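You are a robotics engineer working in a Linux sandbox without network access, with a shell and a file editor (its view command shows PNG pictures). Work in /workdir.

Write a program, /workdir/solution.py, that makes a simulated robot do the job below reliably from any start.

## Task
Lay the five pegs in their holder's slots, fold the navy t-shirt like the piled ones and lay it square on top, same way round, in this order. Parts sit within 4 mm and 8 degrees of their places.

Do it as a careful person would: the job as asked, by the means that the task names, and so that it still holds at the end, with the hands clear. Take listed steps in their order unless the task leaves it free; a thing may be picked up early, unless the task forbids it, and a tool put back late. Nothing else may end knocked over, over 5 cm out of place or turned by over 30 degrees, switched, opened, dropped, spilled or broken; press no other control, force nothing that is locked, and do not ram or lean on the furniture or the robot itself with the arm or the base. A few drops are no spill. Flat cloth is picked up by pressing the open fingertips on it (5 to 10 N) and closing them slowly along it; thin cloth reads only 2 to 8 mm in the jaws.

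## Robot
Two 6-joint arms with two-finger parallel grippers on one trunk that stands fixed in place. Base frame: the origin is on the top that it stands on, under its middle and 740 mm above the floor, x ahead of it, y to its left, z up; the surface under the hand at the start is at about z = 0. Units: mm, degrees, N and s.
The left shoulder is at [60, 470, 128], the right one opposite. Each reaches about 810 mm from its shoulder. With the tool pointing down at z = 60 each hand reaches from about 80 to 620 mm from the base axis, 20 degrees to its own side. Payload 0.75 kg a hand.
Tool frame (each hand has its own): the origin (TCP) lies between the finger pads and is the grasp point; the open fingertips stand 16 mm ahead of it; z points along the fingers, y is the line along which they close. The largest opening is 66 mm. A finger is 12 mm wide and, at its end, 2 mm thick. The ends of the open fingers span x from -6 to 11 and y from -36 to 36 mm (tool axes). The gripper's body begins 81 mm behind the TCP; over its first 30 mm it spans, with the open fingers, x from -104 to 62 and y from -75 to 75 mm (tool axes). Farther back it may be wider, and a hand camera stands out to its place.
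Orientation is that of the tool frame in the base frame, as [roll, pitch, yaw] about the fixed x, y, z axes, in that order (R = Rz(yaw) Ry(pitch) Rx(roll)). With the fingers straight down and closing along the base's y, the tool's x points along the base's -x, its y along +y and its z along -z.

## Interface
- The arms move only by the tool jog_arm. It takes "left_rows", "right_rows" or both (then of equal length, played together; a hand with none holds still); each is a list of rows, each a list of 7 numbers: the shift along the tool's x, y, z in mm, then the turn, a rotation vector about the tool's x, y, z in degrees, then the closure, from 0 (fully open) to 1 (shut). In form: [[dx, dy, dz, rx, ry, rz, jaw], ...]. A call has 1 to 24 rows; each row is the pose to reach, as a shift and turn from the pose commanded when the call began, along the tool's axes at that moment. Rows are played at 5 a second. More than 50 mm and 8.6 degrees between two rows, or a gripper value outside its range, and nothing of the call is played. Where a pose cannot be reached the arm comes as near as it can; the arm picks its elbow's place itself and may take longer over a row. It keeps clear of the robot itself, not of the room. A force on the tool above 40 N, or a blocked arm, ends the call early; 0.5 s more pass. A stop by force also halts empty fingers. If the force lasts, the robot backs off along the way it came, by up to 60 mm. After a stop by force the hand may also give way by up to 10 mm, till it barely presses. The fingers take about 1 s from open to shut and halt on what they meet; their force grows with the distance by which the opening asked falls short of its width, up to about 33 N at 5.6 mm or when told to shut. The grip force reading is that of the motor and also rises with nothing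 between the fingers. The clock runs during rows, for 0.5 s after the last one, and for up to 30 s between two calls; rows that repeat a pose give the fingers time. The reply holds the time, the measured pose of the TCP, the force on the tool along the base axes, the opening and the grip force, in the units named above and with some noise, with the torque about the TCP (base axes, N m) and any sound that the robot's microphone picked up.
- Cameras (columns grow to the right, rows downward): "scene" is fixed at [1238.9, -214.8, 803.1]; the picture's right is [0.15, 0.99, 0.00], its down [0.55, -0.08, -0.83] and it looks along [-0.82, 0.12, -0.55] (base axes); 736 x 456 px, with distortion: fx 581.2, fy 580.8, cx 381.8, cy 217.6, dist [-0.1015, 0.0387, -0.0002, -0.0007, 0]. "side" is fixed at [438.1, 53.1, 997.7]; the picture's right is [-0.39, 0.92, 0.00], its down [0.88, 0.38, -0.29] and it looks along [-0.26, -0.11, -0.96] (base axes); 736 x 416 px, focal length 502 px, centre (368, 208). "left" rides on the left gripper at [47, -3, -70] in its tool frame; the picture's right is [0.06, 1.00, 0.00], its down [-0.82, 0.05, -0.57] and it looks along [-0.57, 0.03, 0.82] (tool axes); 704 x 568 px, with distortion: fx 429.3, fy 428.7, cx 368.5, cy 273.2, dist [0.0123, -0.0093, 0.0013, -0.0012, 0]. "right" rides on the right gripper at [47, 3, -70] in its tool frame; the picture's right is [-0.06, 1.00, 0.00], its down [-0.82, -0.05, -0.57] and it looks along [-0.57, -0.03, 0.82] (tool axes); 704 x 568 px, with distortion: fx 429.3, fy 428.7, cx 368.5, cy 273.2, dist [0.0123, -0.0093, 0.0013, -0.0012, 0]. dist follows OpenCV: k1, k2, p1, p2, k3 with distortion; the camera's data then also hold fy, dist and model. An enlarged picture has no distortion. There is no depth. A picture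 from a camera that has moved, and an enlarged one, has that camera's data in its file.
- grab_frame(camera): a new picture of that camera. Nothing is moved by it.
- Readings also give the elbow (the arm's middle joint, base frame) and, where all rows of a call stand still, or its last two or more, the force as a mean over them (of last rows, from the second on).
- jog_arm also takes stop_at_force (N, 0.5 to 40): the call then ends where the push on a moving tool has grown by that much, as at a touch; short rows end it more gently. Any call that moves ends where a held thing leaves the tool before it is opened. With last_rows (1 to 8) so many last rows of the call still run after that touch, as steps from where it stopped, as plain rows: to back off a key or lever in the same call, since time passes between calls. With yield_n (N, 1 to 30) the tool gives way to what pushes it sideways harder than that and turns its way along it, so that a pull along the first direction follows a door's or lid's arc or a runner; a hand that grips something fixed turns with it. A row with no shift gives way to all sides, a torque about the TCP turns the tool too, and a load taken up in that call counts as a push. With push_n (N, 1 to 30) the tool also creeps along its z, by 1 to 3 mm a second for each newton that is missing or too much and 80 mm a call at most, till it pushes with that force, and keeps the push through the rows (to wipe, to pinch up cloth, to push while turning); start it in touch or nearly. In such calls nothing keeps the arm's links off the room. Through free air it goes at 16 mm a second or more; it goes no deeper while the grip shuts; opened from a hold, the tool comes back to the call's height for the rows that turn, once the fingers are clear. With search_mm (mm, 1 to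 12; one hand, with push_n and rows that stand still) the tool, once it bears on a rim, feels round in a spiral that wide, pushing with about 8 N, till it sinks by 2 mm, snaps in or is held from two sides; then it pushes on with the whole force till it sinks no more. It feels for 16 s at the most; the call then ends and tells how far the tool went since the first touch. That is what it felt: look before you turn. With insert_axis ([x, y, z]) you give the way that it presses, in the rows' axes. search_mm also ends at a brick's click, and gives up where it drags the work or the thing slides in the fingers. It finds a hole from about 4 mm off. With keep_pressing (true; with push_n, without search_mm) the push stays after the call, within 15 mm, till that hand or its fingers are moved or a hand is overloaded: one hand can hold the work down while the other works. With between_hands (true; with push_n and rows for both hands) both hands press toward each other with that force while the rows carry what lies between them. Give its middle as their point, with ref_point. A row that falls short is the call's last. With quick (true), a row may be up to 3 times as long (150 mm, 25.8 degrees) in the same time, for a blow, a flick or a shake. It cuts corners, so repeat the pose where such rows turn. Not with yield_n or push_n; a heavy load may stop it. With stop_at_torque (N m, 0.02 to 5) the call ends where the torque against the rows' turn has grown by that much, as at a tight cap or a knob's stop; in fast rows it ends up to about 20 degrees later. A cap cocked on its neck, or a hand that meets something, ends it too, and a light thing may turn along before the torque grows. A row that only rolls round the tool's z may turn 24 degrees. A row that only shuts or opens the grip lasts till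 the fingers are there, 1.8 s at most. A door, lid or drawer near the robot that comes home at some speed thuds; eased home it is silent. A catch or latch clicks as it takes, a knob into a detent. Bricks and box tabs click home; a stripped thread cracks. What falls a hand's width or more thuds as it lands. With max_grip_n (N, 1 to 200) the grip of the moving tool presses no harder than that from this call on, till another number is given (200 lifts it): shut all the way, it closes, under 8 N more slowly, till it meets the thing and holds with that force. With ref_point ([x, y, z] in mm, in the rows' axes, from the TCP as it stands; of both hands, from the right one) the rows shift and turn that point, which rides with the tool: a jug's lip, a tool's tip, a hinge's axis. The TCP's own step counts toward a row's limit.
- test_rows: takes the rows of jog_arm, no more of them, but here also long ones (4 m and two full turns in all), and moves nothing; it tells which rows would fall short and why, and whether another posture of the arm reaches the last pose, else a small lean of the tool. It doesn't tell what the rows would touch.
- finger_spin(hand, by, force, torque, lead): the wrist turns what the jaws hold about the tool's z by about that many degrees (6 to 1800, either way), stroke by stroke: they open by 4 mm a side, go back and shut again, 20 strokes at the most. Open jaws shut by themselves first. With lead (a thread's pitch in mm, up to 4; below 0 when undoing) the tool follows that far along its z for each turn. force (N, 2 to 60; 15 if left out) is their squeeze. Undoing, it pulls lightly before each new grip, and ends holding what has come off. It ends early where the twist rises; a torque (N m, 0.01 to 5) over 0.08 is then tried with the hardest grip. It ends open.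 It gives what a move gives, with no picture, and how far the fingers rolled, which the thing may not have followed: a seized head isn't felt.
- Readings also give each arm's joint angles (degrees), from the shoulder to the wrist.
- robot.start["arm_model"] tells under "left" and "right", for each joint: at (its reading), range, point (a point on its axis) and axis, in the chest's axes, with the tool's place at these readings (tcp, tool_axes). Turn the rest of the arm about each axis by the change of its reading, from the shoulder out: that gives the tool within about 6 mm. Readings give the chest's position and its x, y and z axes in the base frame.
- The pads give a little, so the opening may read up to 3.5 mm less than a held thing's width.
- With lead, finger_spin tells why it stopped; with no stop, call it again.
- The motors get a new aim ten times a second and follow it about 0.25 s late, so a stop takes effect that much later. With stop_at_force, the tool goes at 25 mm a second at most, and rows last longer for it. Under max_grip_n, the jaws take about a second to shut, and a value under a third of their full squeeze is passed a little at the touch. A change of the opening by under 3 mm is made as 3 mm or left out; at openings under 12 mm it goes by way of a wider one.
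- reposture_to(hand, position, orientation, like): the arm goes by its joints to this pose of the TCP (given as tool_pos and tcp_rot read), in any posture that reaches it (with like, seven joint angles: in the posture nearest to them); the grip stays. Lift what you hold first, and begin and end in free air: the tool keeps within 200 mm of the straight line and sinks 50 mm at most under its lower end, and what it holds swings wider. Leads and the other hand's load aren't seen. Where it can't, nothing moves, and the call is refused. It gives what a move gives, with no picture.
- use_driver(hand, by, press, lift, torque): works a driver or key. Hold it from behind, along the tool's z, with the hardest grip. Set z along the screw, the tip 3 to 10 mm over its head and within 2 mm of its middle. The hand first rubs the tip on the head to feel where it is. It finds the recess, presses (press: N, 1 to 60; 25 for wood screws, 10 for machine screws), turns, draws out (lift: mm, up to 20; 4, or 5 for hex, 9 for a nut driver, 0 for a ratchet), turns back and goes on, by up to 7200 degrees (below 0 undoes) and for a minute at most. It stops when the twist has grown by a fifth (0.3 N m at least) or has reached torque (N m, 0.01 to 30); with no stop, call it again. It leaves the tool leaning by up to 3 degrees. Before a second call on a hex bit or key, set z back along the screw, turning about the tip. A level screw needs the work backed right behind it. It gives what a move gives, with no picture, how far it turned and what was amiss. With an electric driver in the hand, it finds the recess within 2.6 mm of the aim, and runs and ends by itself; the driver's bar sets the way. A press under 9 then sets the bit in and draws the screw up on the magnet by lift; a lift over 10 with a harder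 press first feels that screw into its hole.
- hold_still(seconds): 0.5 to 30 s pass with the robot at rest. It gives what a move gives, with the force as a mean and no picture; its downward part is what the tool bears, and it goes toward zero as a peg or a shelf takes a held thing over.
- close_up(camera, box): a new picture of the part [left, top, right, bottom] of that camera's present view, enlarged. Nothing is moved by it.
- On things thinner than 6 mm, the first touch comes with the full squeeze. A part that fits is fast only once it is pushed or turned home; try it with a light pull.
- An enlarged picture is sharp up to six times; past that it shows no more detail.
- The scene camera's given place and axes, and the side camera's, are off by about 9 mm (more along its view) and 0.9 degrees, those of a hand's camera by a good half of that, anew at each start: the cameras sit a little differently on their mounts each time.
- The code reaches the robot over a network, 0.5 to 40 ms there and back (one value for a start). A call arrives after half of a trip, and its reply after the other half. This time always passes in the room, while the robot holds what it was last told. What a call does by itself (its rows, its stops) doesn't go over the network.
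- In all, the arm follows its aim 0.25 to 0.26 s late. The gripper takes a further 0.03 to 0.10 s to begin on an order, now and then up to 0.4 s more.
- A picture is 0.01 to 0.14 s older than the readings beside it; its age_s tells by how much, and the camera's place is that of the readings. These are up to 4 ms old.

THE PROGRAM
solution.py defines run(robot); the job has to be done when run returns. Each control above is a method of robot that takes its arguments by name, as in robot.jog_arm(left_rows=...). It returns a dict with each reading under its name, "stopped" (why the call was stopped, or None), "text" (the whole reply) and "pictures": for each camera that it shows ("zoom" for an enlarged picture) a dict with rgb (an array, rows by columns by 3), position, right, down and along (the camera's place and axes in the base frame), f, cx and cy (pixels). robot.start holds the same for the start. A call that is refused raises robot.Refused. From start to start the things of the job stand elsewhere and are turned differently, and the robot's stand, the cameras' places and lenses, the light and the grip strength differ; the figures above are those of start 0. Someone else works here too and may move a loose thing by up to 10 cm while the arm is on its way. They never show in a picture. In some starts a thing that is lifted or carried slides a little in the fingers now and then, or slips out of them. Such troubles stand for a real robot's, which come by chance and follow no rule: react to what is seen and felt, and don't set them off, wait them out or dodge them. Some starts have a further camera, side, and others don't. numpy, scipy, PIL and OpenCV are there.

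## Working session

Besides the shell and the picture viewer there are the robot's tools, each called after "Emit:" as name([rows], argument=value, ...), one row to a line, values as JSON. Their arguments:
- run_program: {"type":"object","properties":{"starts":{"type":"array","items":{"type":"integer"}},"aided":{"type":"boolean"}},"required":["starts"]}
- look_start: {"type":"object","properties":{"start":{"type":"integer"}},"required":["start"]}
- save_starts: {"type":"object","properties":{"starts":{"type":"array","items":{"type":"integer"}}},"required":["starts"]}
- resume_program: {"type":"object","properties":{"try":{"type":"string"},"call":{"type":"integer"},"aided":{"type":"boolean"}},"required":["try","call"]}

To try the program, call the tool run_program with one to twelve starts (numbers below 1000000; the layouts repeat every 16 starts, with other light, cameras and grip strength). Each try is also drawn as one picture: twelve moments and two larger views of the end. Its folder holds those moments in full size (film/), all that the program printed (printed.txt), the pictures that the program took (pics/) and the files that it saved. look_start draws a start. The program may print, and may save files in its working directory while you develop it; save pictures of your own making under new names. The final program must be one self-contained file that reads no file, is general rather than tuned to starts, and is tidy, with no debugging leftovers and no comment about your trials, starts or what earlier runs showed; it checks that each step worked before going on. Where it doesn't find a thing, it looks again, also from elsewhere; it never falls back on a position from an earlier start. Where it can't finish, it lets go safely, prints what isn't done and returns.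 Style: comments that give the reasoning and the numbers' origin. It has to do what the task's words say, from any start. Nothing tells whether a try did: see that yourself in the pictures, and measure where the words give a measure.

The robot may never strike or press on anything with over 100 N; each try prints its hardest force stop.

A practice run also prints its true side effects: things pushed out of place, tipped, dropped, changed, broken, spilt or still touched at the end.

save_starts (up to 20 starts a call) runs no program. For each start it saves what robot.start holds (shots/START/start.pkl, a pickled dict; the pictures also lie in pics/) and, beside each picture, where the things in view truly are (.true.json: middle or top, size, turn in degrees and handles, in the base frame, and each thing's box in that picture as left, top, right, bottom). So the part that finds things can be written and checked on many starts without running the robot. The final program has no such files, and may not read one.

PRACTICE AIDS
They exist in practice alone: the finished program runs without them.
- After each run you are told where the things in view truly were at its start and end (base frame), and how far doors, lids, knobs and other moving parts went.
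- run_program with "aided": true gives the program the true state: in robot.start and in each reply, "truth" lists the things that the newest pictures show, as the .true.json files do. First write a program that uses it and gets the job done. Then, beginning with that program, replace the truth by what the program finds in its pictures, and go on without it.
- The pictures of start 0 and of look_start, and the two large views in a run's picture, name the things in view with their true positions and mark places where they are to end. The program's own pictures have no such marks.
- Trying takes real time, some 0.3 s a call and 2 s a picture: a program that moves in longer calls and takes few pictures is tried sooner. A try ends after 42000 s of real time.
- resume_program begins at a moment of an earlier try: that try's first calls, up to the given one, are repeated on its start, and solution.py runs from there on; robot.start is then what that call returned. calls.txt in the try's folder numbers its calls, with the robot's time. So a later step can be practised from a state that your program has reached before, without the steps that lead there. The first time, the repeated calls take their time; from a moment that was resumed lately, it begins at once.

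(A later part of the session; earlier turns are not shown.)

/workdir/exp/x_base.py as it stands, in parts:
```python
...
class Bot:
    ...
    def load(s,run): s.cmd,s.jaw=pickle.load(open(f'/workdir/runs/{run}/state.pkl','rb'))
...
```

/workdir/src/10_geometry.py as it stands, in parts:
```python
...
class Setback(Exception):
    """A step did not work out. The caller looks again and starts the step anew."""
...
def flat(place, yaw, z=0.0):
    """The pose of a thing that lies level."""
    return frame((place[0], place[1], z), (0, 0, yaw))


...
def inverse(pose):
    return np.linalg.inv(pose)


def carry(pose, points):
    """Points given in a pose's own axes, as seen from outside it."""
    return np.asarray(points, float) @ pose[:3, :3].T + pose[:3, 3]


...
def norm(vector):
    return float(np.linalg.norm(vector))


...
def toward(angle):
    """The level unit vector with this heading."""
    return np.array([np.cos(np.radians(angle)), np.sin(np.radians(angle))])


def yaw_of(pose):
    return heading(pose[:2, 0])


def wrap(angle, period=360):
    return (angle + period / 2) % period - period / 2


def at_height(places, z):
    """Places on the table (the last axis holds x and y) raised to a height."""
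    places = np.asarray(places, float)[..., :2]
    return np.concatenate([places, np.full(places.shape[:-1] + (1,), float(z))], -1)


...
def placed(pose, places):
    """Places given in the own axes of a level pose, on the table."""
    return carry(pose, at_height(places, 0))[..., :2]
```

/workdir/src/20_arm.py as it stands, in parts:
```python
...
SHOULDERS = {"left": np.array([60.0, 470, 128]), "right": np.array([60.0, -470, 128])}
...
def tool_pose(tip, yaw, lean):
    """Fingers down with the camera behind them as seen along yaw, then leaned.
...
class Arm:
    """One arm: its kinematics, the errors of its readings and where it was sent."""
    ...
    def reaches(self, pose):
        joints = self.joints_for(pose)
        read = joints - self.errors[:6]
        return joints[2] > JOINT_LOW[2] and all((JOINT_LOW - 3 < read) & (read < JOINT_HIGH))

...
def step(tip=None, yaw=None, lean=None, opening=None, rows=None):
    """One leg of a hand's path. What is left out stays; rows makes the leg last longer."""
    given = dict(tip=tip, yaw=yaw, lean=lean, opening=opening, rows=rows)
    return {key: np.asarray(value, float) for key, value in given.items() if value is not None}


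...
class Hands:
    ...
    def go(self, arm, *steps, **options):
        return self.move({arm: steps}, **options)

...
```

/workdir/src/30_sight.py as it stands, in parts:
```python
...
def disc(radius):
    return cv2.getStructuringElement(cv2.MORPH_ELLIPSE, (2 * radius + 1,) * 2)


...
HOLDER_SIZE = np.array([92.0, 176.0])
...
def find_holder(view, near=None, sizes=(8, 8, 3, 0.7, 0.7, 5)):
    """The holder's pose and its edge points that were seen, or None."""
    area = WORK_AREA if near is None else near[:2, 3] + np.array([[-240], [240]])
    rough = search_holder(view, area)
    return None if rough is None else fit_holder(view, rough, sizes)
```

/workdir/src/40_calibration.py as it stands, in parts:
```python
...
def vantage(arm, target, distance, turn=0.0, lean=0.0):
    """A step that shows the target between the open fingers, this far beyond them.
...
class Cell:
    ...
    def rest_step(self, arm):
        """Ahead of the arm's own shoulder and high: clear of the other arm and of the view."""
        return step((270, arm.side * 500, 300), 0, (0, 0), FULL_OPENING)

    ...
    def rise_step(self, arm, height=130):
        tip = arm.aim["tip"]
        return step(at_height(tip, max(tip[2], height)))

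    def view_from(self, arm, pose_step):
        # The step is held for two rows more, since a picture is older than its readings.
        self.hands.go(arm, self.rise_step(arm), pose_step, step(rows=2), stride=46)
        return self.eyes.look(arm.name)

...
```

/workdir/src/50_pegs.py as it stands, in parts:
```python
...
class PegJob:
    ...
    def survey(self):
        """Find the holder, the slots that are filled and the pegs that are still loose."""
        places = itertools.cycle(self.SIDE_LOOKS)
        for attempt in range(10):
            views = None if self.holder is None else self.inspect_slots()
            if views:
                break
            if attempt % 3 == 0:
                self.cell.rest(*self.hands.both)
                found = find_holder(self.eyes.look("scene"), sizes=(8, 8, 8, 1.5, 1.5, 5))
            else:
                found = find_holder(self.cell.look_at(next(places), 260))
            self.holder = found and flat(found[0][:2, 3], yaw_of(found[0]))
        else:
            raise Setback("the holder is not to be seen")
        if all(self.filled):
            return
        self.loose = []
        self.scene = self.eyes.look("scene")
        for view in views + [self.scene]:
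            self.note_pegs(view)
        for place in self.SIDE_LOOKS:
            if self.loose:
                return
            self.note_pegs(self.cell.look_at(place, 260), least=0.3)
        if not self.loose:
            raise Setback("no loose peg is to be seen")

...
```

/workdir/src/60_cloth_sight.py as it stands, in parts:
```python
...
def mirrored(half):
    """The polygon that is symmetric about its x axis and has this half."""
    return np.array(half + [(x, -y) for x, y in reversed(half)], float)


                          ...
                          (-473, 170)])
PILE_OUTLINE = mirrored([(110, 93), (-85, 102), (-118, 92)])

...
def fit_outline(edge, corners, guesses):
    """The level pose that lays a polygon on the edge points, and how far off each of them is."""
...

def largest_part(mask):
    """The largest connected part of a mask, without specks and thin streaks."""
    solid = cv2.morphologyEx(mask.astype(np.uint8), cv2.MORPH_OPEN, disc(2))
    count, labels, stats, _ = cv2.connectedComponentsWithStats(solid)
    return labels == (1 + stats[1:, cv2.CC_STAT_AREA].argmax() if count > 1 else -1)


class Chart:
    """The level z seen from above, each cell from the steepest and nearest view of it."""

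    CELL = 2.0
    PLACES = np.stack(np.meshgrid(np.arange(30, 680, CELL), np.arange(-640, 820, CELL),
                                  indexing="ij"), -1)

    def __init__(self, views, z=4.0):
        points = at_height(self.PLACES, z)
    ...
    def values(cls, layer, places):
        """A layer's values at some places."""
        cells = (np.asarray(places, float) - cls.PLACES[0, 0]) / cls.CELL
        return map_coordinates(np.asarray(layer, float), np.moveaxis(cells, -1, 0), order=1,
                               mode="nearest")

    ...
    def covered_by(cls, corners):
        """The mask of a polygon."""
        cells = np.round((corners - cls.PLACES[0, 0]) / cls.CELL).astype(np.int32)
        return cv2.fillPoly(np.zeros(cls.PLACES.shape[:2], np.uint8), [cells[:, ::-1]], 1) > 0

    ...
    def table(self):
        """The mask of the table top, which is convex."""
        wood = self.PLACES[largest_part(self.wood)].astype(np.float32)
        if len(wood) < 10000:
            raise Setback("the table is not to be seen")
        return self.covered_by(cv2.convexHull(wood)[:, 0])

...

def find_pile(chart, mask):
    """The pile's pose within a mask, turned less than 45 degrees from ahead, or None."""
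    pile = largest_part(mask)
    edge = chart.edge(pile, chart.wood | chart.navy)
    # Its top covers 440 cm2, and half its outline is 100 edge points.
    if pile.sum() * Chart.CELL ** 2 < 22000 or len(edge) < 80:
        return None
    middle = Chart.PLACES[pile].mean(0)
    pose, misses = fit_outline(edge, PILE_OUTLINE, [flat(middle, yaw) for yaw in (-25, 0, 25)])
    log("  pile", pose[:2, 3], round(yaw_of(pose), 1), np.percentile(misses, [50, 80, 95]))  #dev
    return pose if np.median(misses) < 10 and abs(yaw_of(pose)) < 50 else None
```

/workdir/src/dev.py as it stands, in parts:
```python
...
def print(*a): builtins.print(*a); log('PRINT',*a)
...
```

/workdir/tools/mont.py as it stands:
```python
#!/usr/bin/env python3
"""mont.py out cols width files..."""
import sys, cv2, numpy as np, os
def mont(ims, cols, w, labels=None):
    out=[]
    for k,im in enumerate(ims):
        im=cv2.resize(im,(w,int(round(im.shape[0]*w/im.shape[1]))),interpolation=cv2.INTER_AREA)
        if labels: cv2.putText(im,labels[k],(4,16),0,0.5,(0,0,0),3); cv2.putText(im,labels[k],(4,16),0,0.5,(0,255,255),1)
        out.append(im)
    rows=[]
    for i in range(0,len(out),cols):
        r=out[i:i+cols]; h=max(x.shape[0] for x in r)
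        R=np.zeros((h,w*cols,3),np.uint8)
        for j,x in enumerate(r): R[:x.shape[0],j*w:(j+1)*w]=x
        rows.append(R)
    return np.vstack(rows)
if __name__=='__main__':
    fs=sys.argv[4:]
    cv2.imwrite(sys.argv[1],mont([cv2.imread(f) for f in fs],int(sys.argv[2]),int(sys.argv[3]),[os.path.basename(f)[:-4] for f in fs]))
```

View /workdir/v/m.png

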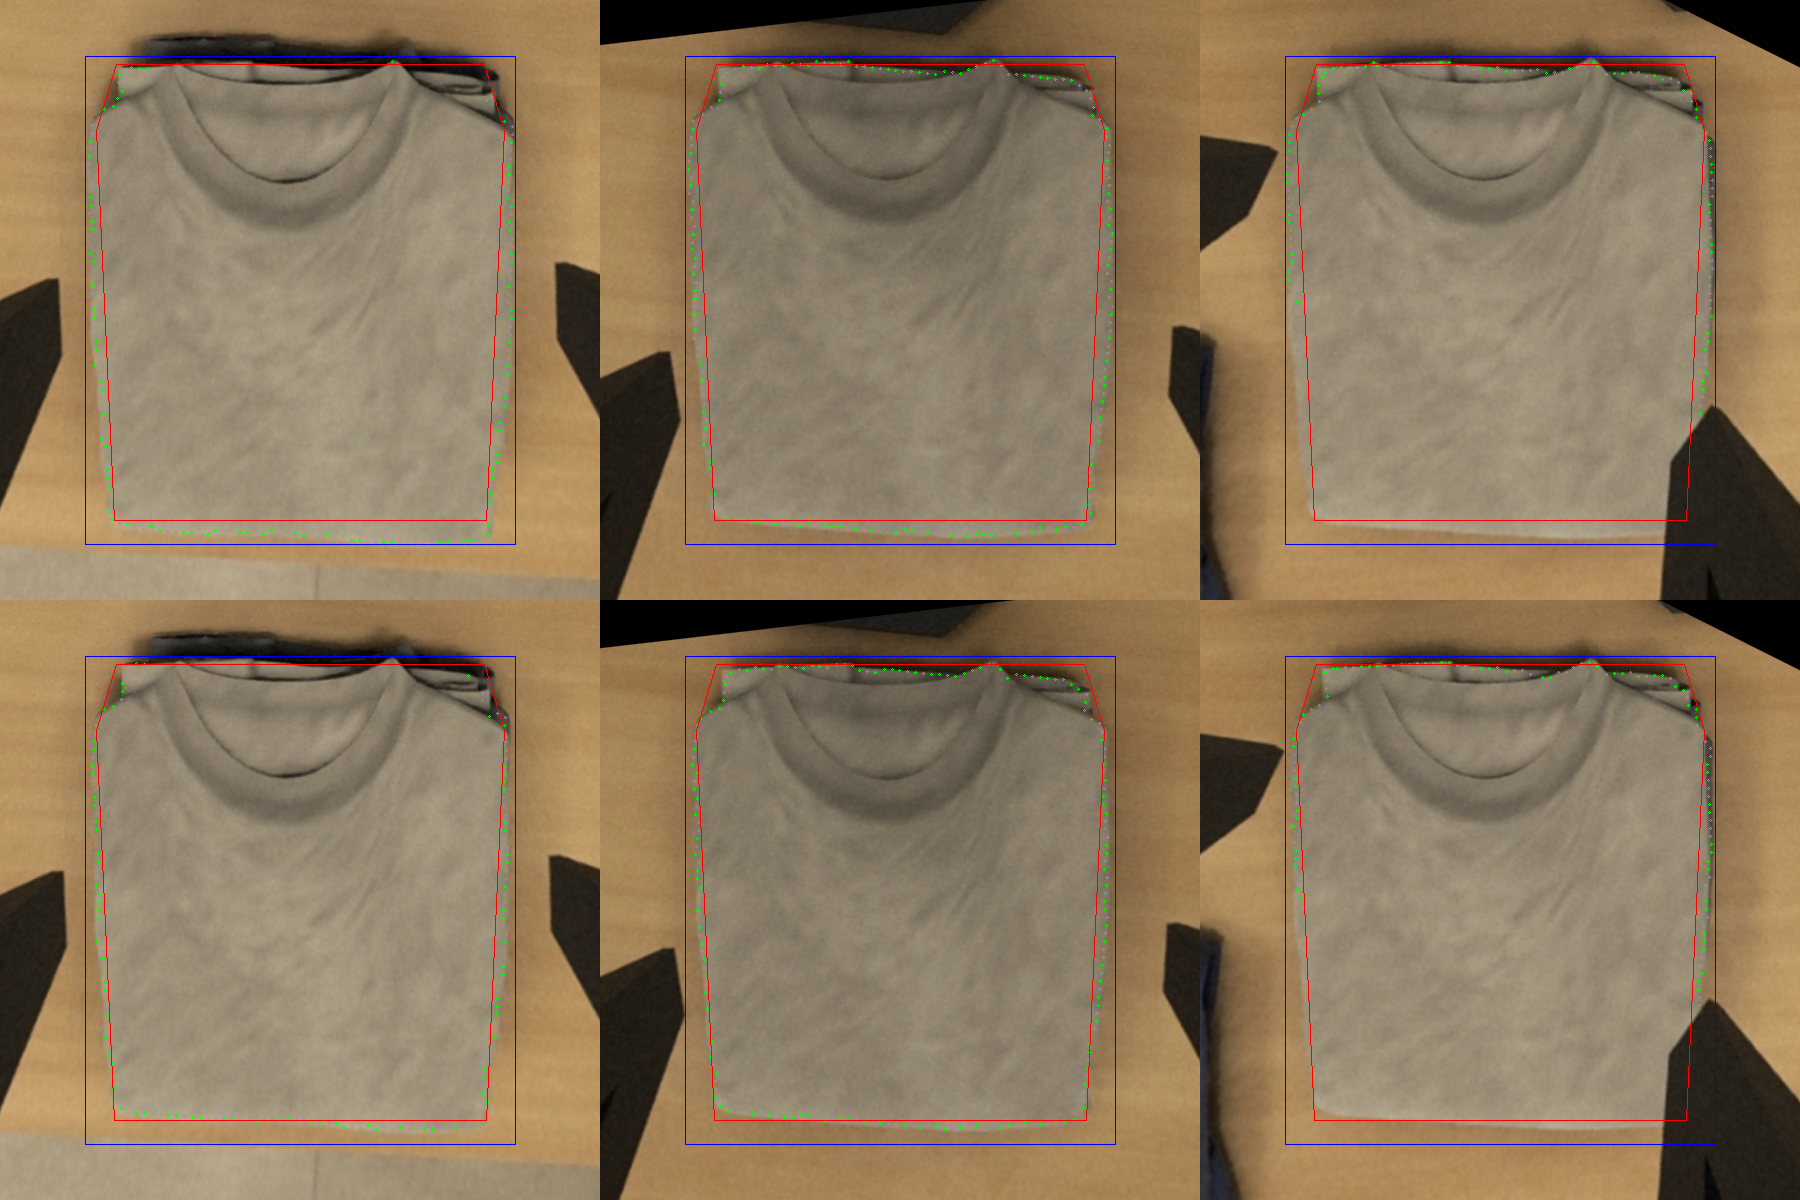

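View /workdir/v/a.png

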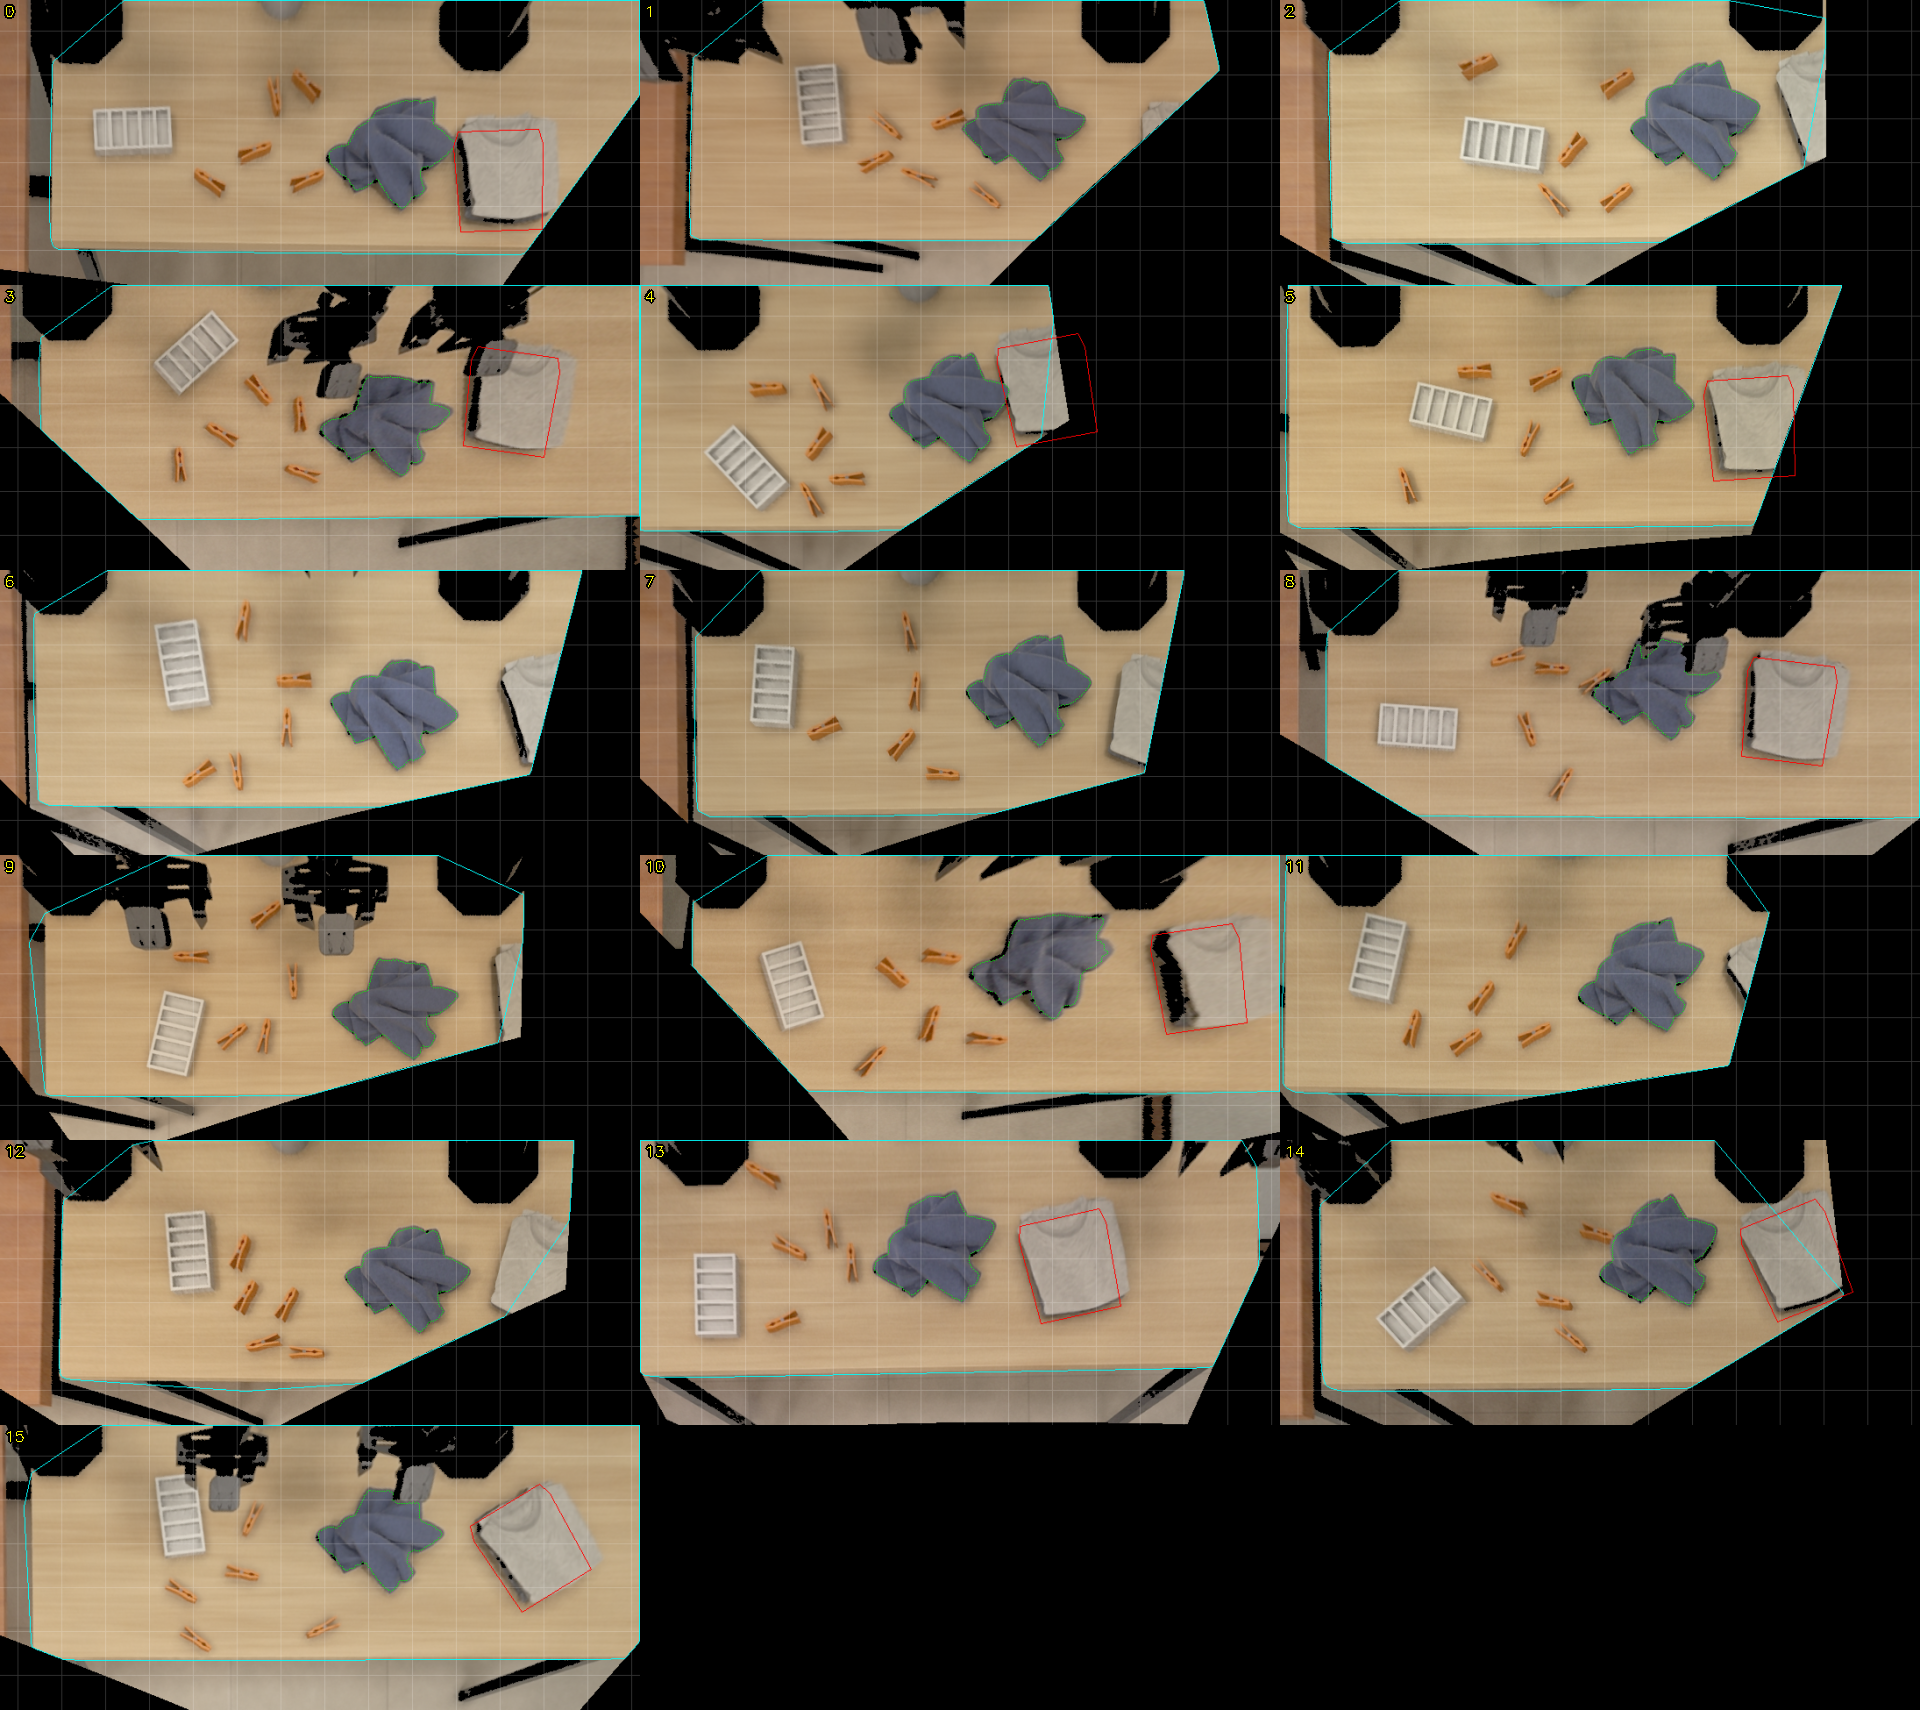

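```bash
cd /workdir && python3 - <<'E'
p='src/60_cloth_sight.py'; s=open(p).read()
s=s.replace("PILE_OUTLINE = mirrored([(110, 93), (-85, 102), (-118, 92)])","PILE_OUTLINE = mirrored([(112, 94), (0, 102), (-88, 103), (-113, 92)])")
a=s.index('def largest_part'); b=s.index('class Chart')
s=s[:a]+'''def solid(mask, radius=2):
    """The mask without specks and thin streaks."""
    return cv2.morphologyEx(mask.astype(np.uint8), cv2.MORPH_OPEN, disc(radius)) > 0


def largest_part(mask):
    count, labels, stats, _ = cv2.connectedComponentsWithStats(solid(mask).astype(np.uint8))
    return labels == (1 + stats[1:, cv2.CC_STAT_AREA].argmax() if count > 1 else -1)


'''+s[b:]
s=s.replace("wood = self.PLACES[largest_part(self.wood)].astype(np.float32)\n        if len(wood) < 10000:","wood = self.PLACES[solid(self.wood, 5)].astype(np.float32)\n        if len(wood) < 1000:")
a=s.index('def find_pile'); s=s[:a].rstrip()+'\n\n\n'
open(p,'w').write(s)
E
cat > src/70_slide.py <<'E'
# ------------------------------------------------------------------- sliding

# The feet of the pole and of the arms, as middle and radius.
FEET = (((0, 0), 45), (SHOULDERS["left"][:2], 110), (SHOULDERS["right"][:2], 110))


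class Slider:
    """A firm thing that one hand slides elsewhere for a while, and then back to its place.

    The open fingertips push low on one of its sides. It then moves square to that side,
    and follows the hand along an arc if they push off its middle.
    """

    NAME = HALF = PUSH_HEIGHT = LEANS = OPENING = None
    GAP = 32.0  # the fingers come down this far from the side

    def __init__(self, cell, arm, table):
        self.cell, self.hands, self.arm = cell, cell.hands, arm
        self.pose = self.home = None
        feet = np.min([np.linalg.norm(Chart.PLACES - middle, axis=-1) - radius
                       for middle, radius in FEET], axis=0)
        # Each obstacle is a chart of the distance from it, with the margin to keep.
        self.fixed_obstacles = [(feet, 12), (Chart.depth(table), 12)]

    def locate(self):
        raise NotImplementedError

    def outline(self, pose):
        corners = self.HALF * [(1, 1), (-1, 1), (-1, -1), (1, -1)]
        return placed(pose, np.linspace(corners, np.roll(corners, 1, axis=0), 6)).reshape(-1, 2)

    def slide(self, shortfall, cloth=None):
        """Push until shortfall(pose), a distance from what is wanted, is under 12 mm."""
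        obstacles = self.fixed_obstacles + ([] if cloth is None else [(-Chart.depth(cloth), 25)])
        for _ in range(7):
            self.locate()
            log("  slide", self.NAME, self.pose[:2, 3], round(yaw_of(self.pose), 1), round(shortfall(self.pose)), truth_of(self))  #dev
            stroke = shortfall(self.pose) > 12 and self.best_stroke(shortfall, obstacles)
            if not stroke:
                break
            if self.home is None:
                self.home = self.pose
            self.push(*stroke)
        return shortfall(self.pose)

    def slide_home(self):
        """True if it is well within the 50 mm and 30 degrees that the task allows."""
        def shortfall(pose):
            turn = abs(wrap(yaw_of(pose) - yaw_of(self.home)))
            return norm(pose[:2, 3] - self.home[:2, 3]) + 2 * max(0, turn - 10)
        return self.home is None or self.slide(shortfall) < 35

    # ---- planning; side counts the push's way in quarter turns, bend is in degrees per mm

    def arc(self, side, bend, length):
        turn, way = bend * length, flat((0, 0), 90 * side)
        chord = length * np.sinc(turn / 360) * toward(turn / 2)
        return self.pose @ way @ flat(chord, turn) @ inverse(way)

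    @property
    def gyration(self):
        """The square of the arm at which the table's friction resists a turn."""
        return 0.75 * self.HALF @ self.HALF

    def pushing(self, pose, side, bend, gap=0.0):
        """The step that has the fingers at that side, or None if the arm cannot get there."""
        depth, width = np.roll(self.HALF, side)
        limit = width - self.OPENING / 2 - 9
        offset = np.clip(-self.gyration * np.radians(bend), -limit, limit)
        way = pose @ flat((0, 0), 90 * side)
        tip, yaw = carry(way, (-depth - gap, offset, self.PUSH_HEIGHT)), yaw_of(way)
        hand = tip[:2] - np.outer((0, 65), toward(yaw))  # the fingertips and the camera
        if (np.linalg.norm(hand - self.arm.shoulder[:2], axis=1).min() > 195
                and np.linalg.norm(hand, axis=1).min() > 75):
            for lean in self.LEANS:
                if self.arm.reaches(tool_pose(tip, yaw, lean * toward(yaw))):
                    return step(tip, yaw, lean * toward(yaw), self.OPENING)
        return None

    def best_stroke(self, shortfall, obstacles):
        """The push that does most good, hits nothing and can be undone, or None."""
        def clearances(places):
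            return np.array([Chart.values(distances, places).min() for distances, _ in obstacles])
        # Where the thing has stood closer than the margin, it may do so again.
        margins = np.min([[margin for _, margin in obstacles]]
                         + [clearances(self.outline(pose)) - 4
                            for pose in (self.pose, self.home) if pose is not None], axis=0)
        margins[2:] = np.minimum(clearances(self.outline(self.pose)) - 4, 25)[2:]
        best = (shortfall(self.pose) - 4, None)
        for side, share in itertools.product(range(4), np.linspace(-1, 1, 15)):
            bend = share * np.degrees((np.roll(self.HALF, side)[1] - 25) / self.gyration)
            start = self.pushing(self.pose, side, bend, self.GAP)
            if not start or (clearances([start["tip"][:2]])[2:] < self.OPENING / 2).any():
                continue
            for length in range(10, 460, 10):
                pose = self.arc(side, bend, length)
                if (clearances(self.outline(pose)) < margins).any() or not self.pushing(
                        pose, side, bend):
                    break
                score = shortfall(pose) + 0.05 * length + 0.1 * abs(bend * length)
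                if score < best[0] and self.pushing(pose, side + 2, -bend, self.GAP):
                    best = (score, (side, bend, length))
        return best[1]

    def push(self, side, bend, length):
        log("  stroke", side, round(bend * length), length)  #dev
        # A long push strays, so a part of it is played and the rest planned anew.
        length = length if length < 200 else 0.6 * length
        arm, start = self.arm, self.pushing(self.pose, side, bend, self.GAP)
        over = dict(start, tip=start["tip"] + (0, 0, 140))
        self.hands.go(arm, self.cell.rise_step(arm, 150), over, step(start["tip"] + (0, 0, 45)),
                      stride=46)
        self.hands.go(arm, start, stop_at_force=20)
        if norm(arm.tip - start["tip"]) < 15:  # or else it has come down on something
            path = [self.pushing(self.arc(side, bend, done), side, bend)
                    for done in np.linspace(0, length, 2 + int(length / 45))]
            self.hands.go(arm, *filter(None, path), stride=22)
        back = arm.aim["tip"] - 25 * at_height(toward(arm.aim["yaw"]), 0)
        self.hands.go(arm, step(back + (0, 0, 10)), step(at_height(back, 150)))


class Holder(Slider):
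    NAME, HALF, PUSH_HEIGHT, LEANS, OPENING = "holder", HOLDER_SIZE / 2, 7.5, (12, 0, 25), 54.0

    def __init__(self, cell, table, pose):
        super().__init__(cell, cell.right, table)
        self.pose = pose

    def locate(self):
        for distance in (200, 300, 380):
            pose_step = vantage(self.arm, self.pose[:2, 3], distance)
            view = self.cell.view_from(self.arm, pose_step or self.cell.rest_step(self.arm))
            found = find_holder(view, self.pose)
            if found:
                turn = wrap(yaw_of(found[0]) - yaw_of(self.pose), 180)
                self.pose = flat(found[0][:2, 3], yaw_of(self.pose) + turn)
                return
        raise Setback("the holder is not to be seen")


class Pile(Slider):
    """Pushed by its lowest shirt; the fingers lean so that they keep off those above."""

    NAME, HALF, PUSH_HEIGHT, LEANS, OPENING = "pile", np.array([122, 107.0]), 10, (30, 22, 42), 66.0
    TOP = 41.0
    SIDE_LOOKS = ((350, 500), (350, 700), (350, 280))

    def __init__(self, cell, table):
        super().__init__(cell, cell.left, table)
        self.covered = False  # by the navy shirt
        self.view = None

    def locate(self):
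        """Look from where it was, or from elsewhere, until it is in the middle of a view."""
        for place in ([] if self.pose is None else [self.pose[:2, 3]]) + list(self.SIDE_LOOKS):
            for _ in range(3):
                pose_step = vantage(self.arm, place, 330) or self.cell.rest_step(self.arm)
                self.view = self.cell.view_from(self.arm, pose_step)
                # Its rounded edges show 9 mm below its top.
                chart = Chart([self.view], self.TOP - 9 + 20 * self.covered)
                top = largest_part((chart.grey | chart.navy & self.covered) & chart.table())
                if top.sum() * Chart.CELL ** 2 < 6000:  # an eighth of it
                    break
                middle = Chart.PLACES[top].mean(0)
                edge = chart.edge(top, chart.wood | chart.navy & (not self.covered))
                if len(edge) > 80 and norm(middle - place) < 70:
                    pose, misses = fit_outline(edge, PILE_OUTLINE,
                                               [flat(middle, yaw) for yaw in (-30, 0, 30)])
                    log("  pile", pose[:2, 3], round(yaw_of(pose), 1), np.percentile(misses, [50, 80, 95]))  #dev
                    if np.median(misses) < 12:
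                        self.pose = pose
                        return
                place = middle
        raise Setback("the pile is not to be seen")


E
cat >> src/dev.py <<'E'
def truth_of(slider):
    T=sorted([t for t in DEV['truth'] if t['name']==('piled t-shirt' if slider.NAME=='pile' else 'peg holder')],key=lambda t:-t['centre'][2])
    return 'TRUE '+' '.join('(%d,%d,%d)'%(*t['centre'][:2],t['yaw']-90*(slider.NAME=='pile')) for t in T) if T else ''
E
cat > tools/t_slide.py <<'E'
exec(open('/workdir/tools/lib.py').read())
H={0:(325,-342,-177),1:(268,-224,96),2:(372,-128,-8),3:(198,-179,-139),4:(442,-390,133),5:(322,-246,167),6:(275,-200,-81),7:(289,-337,85),8:(375,-324,176),9:(435,-227,77),10:(342,-311,-73),11:(288,-412,-102),12:(286,-221,95),13:(410,-444,-91),14:(409,-296,41),15:(254,-193,97)}
P={0:(412,508,4),1:(389,606,-3),2:(303,590,16),3:(309,539,-7),4:(252,294,11),5:(352,448,6),6:(371,622,14),7:(378,543,-13),8:(345,525,-7),9:(358,594,0),10:(315,630,10),11:(330,600,30),12:(300,560,-18),13:(351,345,14),14:(305,545,21),15:(315,590,32)}
st=pickle.load(open('/workdir/shots/0/start.pkl','rb')); lay=pickle.load(open('/workdir/v/layouts.pkl','rb'))
class C: hands=None; left=Arm('left',st); right=Arm('right',st)
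table=Chart.covered_by(np.array([(0,-525),(560,-525),(560,900),(0,900.)])); packet=Chart.covered_by(np.array([(325,-105),(570,-105),(570,105),(325,105.)]))
def truth_of(s): return ''
def log(*a): pass
gain=float(sys.argv[1]); im=np.full((650,1460,3),255,'u1'); ims=[]
def draw(s,col): cv2.polylines(im,[(placed(s.pose,s.HALF*[(1,1),(-1,1),(-1,-1),(1,-1)])[:,::-1]+(640,-30)).astype('i4')],1,col,2)
def push(s,side,bend,length):
    L=length if length<200 else .6*length; s.pose=s.arc(side,bend*gain,L-4); out.append(f'[{side} {bend*length:.0f} {length}]'); draw(s,col)
Slider.push=push; Holder.locate=Pile.locate=lambda s:None
def near(pose): return max(0,norm(placed(pose,(80,-95))-C.right.shoulder[:2])-728)+3*max(0,abs(yaw_of(pose)+5)-17)+max(0,295-pose[0,3])
for k in range(16):
    im=np.full((650,1460,3),255,'u1'); im[cv2.resize(packet.astype('u1'),None,fx=2,fy=2)>0]=(200,150,150); im[530]=0; im[:,115]=0
    for m,r in FEET: cv2.circle(im,(int(m[1])+640,int(m[0])-30),r,(0,0,0),-1)
    t=time.time(); out=[]; h=Holder(C,table,flat(H[k],H[k][2])); draw(h,(0,0,0)); col=(0,0,255); out.append('%.0f'%h.slide(lambda p:max(0,h.outline(p)[:,1].max()+297),lay[k][2])); col=(0,160,0); out.append(h.slide_home()); out.append('|')
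    p=Pile(C,table); p.pose=flat(P[k],P[k][2]); draw(p,(0,0,0)); col=(255,0,0); out.append('%.0f'%p.slide(lambda q:max(0,297-p.outline(q)[:,1].min()),Chart.covered_by(np.array([(250,-300),(430,-300),(430,20),(250,20.)]))))
    col=(0,0,255); out.append('%.0f'%p.slide(near,packet)); out.append((p.pose[:2,3].round().tolist(),round(yaw_of(p.pose)))); col=(0,160,0); out.append(p.slide_home()); out.append((round(norm(p.pose[:2,3]-P[k][:2])),round(yaw_of(p.pose)-P[k][2])))
    print(k,*out,round(time.time()-t,1)); ims.append(im)
cv2.imwrite('/workdir/v/m.png',mont(ims,3,640,[str(s) for s in range(16)]))
E
python3 tools/t_slide.py 0.7
```

```text
0 [1 0 50] 0 [3 0 50] True | 0 [3 -28 230] [3 -9 110] 10 ([389.0, 270.0], -13) [1 19 240] [1 12 100] True (5, -1) 1.3
1 [2 0 130] 3 [0 0 130] True | 0 [3 -13 320] [3 0 150] 3 ([349.0, 275.0], -8) [1 0 330] [1 6 140] True (6, -1) 1.8
2 [3 0 270] [3 0 110] 1 [1 0 260] [1 0 110] True | 0 [3 -34 280] [3 -24 120] [3 -2 10] 5 ([315.0, 308.0], -15) [1 35 290] [1 24 120] True (19, 0) 3.0
3 [1 0 290] [1 0 120] 0 [3 0 290] [3 0 120] True | 0 [3 11 270] [3 4 110] 1 ([294.0, 276.0], 0) [1 -10 260] [1 -4 110] True (6, 0) 2.0
4 1 True | [0 38 160] [1 -9 110] 7 [3 -48 170] [3 -7 30] 7 ([374.0, 260.0], -6) [2 13 130] [1 8 30] True (8, -3) 1.2
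5 [1 3 150] 3 [3 -3 150] True | 0 [3 -14 180] [3 -2 10] 5 ([355.0, 266.0], -5) [1 14 180] True (6, -1) 1.3
6 [0 0 160] 2 [2 0 160] True | 0 [3 -29 360] [3 -23 140] [3 -3 10] 7 ([386.0, 272.0], -14) [1 29 360] [1 18 150] False (37, -4) 1.9
7 [2 0 20] 0 [0 0 20] True | 0 [3 0 260] [3 -7 90] 7 ([321.0, 312.0], -18) [1 10 240] [1 4 100] True (3, 2) 1.4
8 [1 0 70] 0 [3 0 70] True | 0 [3 -9 220] [3 -7 90] 7 ([306.0, 315.0], -15) [1 8 210] [1 11 90] True (7, 2) 1.7
9 [2 0 140] 2 [0 0 140] True | 0 [3 -12 310] [3 -10 120] 9 ([333.0, 298.0], -12) [1 12 300] [1 14 120] True (10, 3) 1.8
10 [0 0 60] 2 [2 0 60] True | 0 [3 -27 330] [3 -21 130] 8 ([313.0, 312.0], -15) [1 26 320] [1 23 140] True (23, 1) 1.8
11 0 True | 0 [3 -51 320] [3 -30 150] [3 0 20] 5 ([385.0, 263.0], -12) [1 42 350] [1 36 150] True (22, 0) 1.3
12 [2 0 130] 4 [0 0 130] True | 0 [0 -4 20] [3 10 250] [3 0 90] 51 ([245.0, 334.0], -16) [1 0 230] [1 8 100] True (7, 7) 1.8
13 0 True | [1 0 90] 2 [3 -31 130] [3 -3 20] 6 ([335.0, 288.0], -9) [1 14 60] [0 2 10] True (6, -13) 1.1
14 [3 -20 120] 5 [1 14 120] True | 0 [3 -40 250] [3 -24 100] [3 0 20] 2 ([328.0, 292.0], -12) [1 31 260] [1 31 110] True (16, 1) 2.0
15 [2 0 170] 0 [0 0 170] True | 0 [3 -51 320] [3 -28 140] [3 -5 20] 7 ([384.0, 265.0], -11) [1 41 340] [1 36 150] True (34, -1) 2.0
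```

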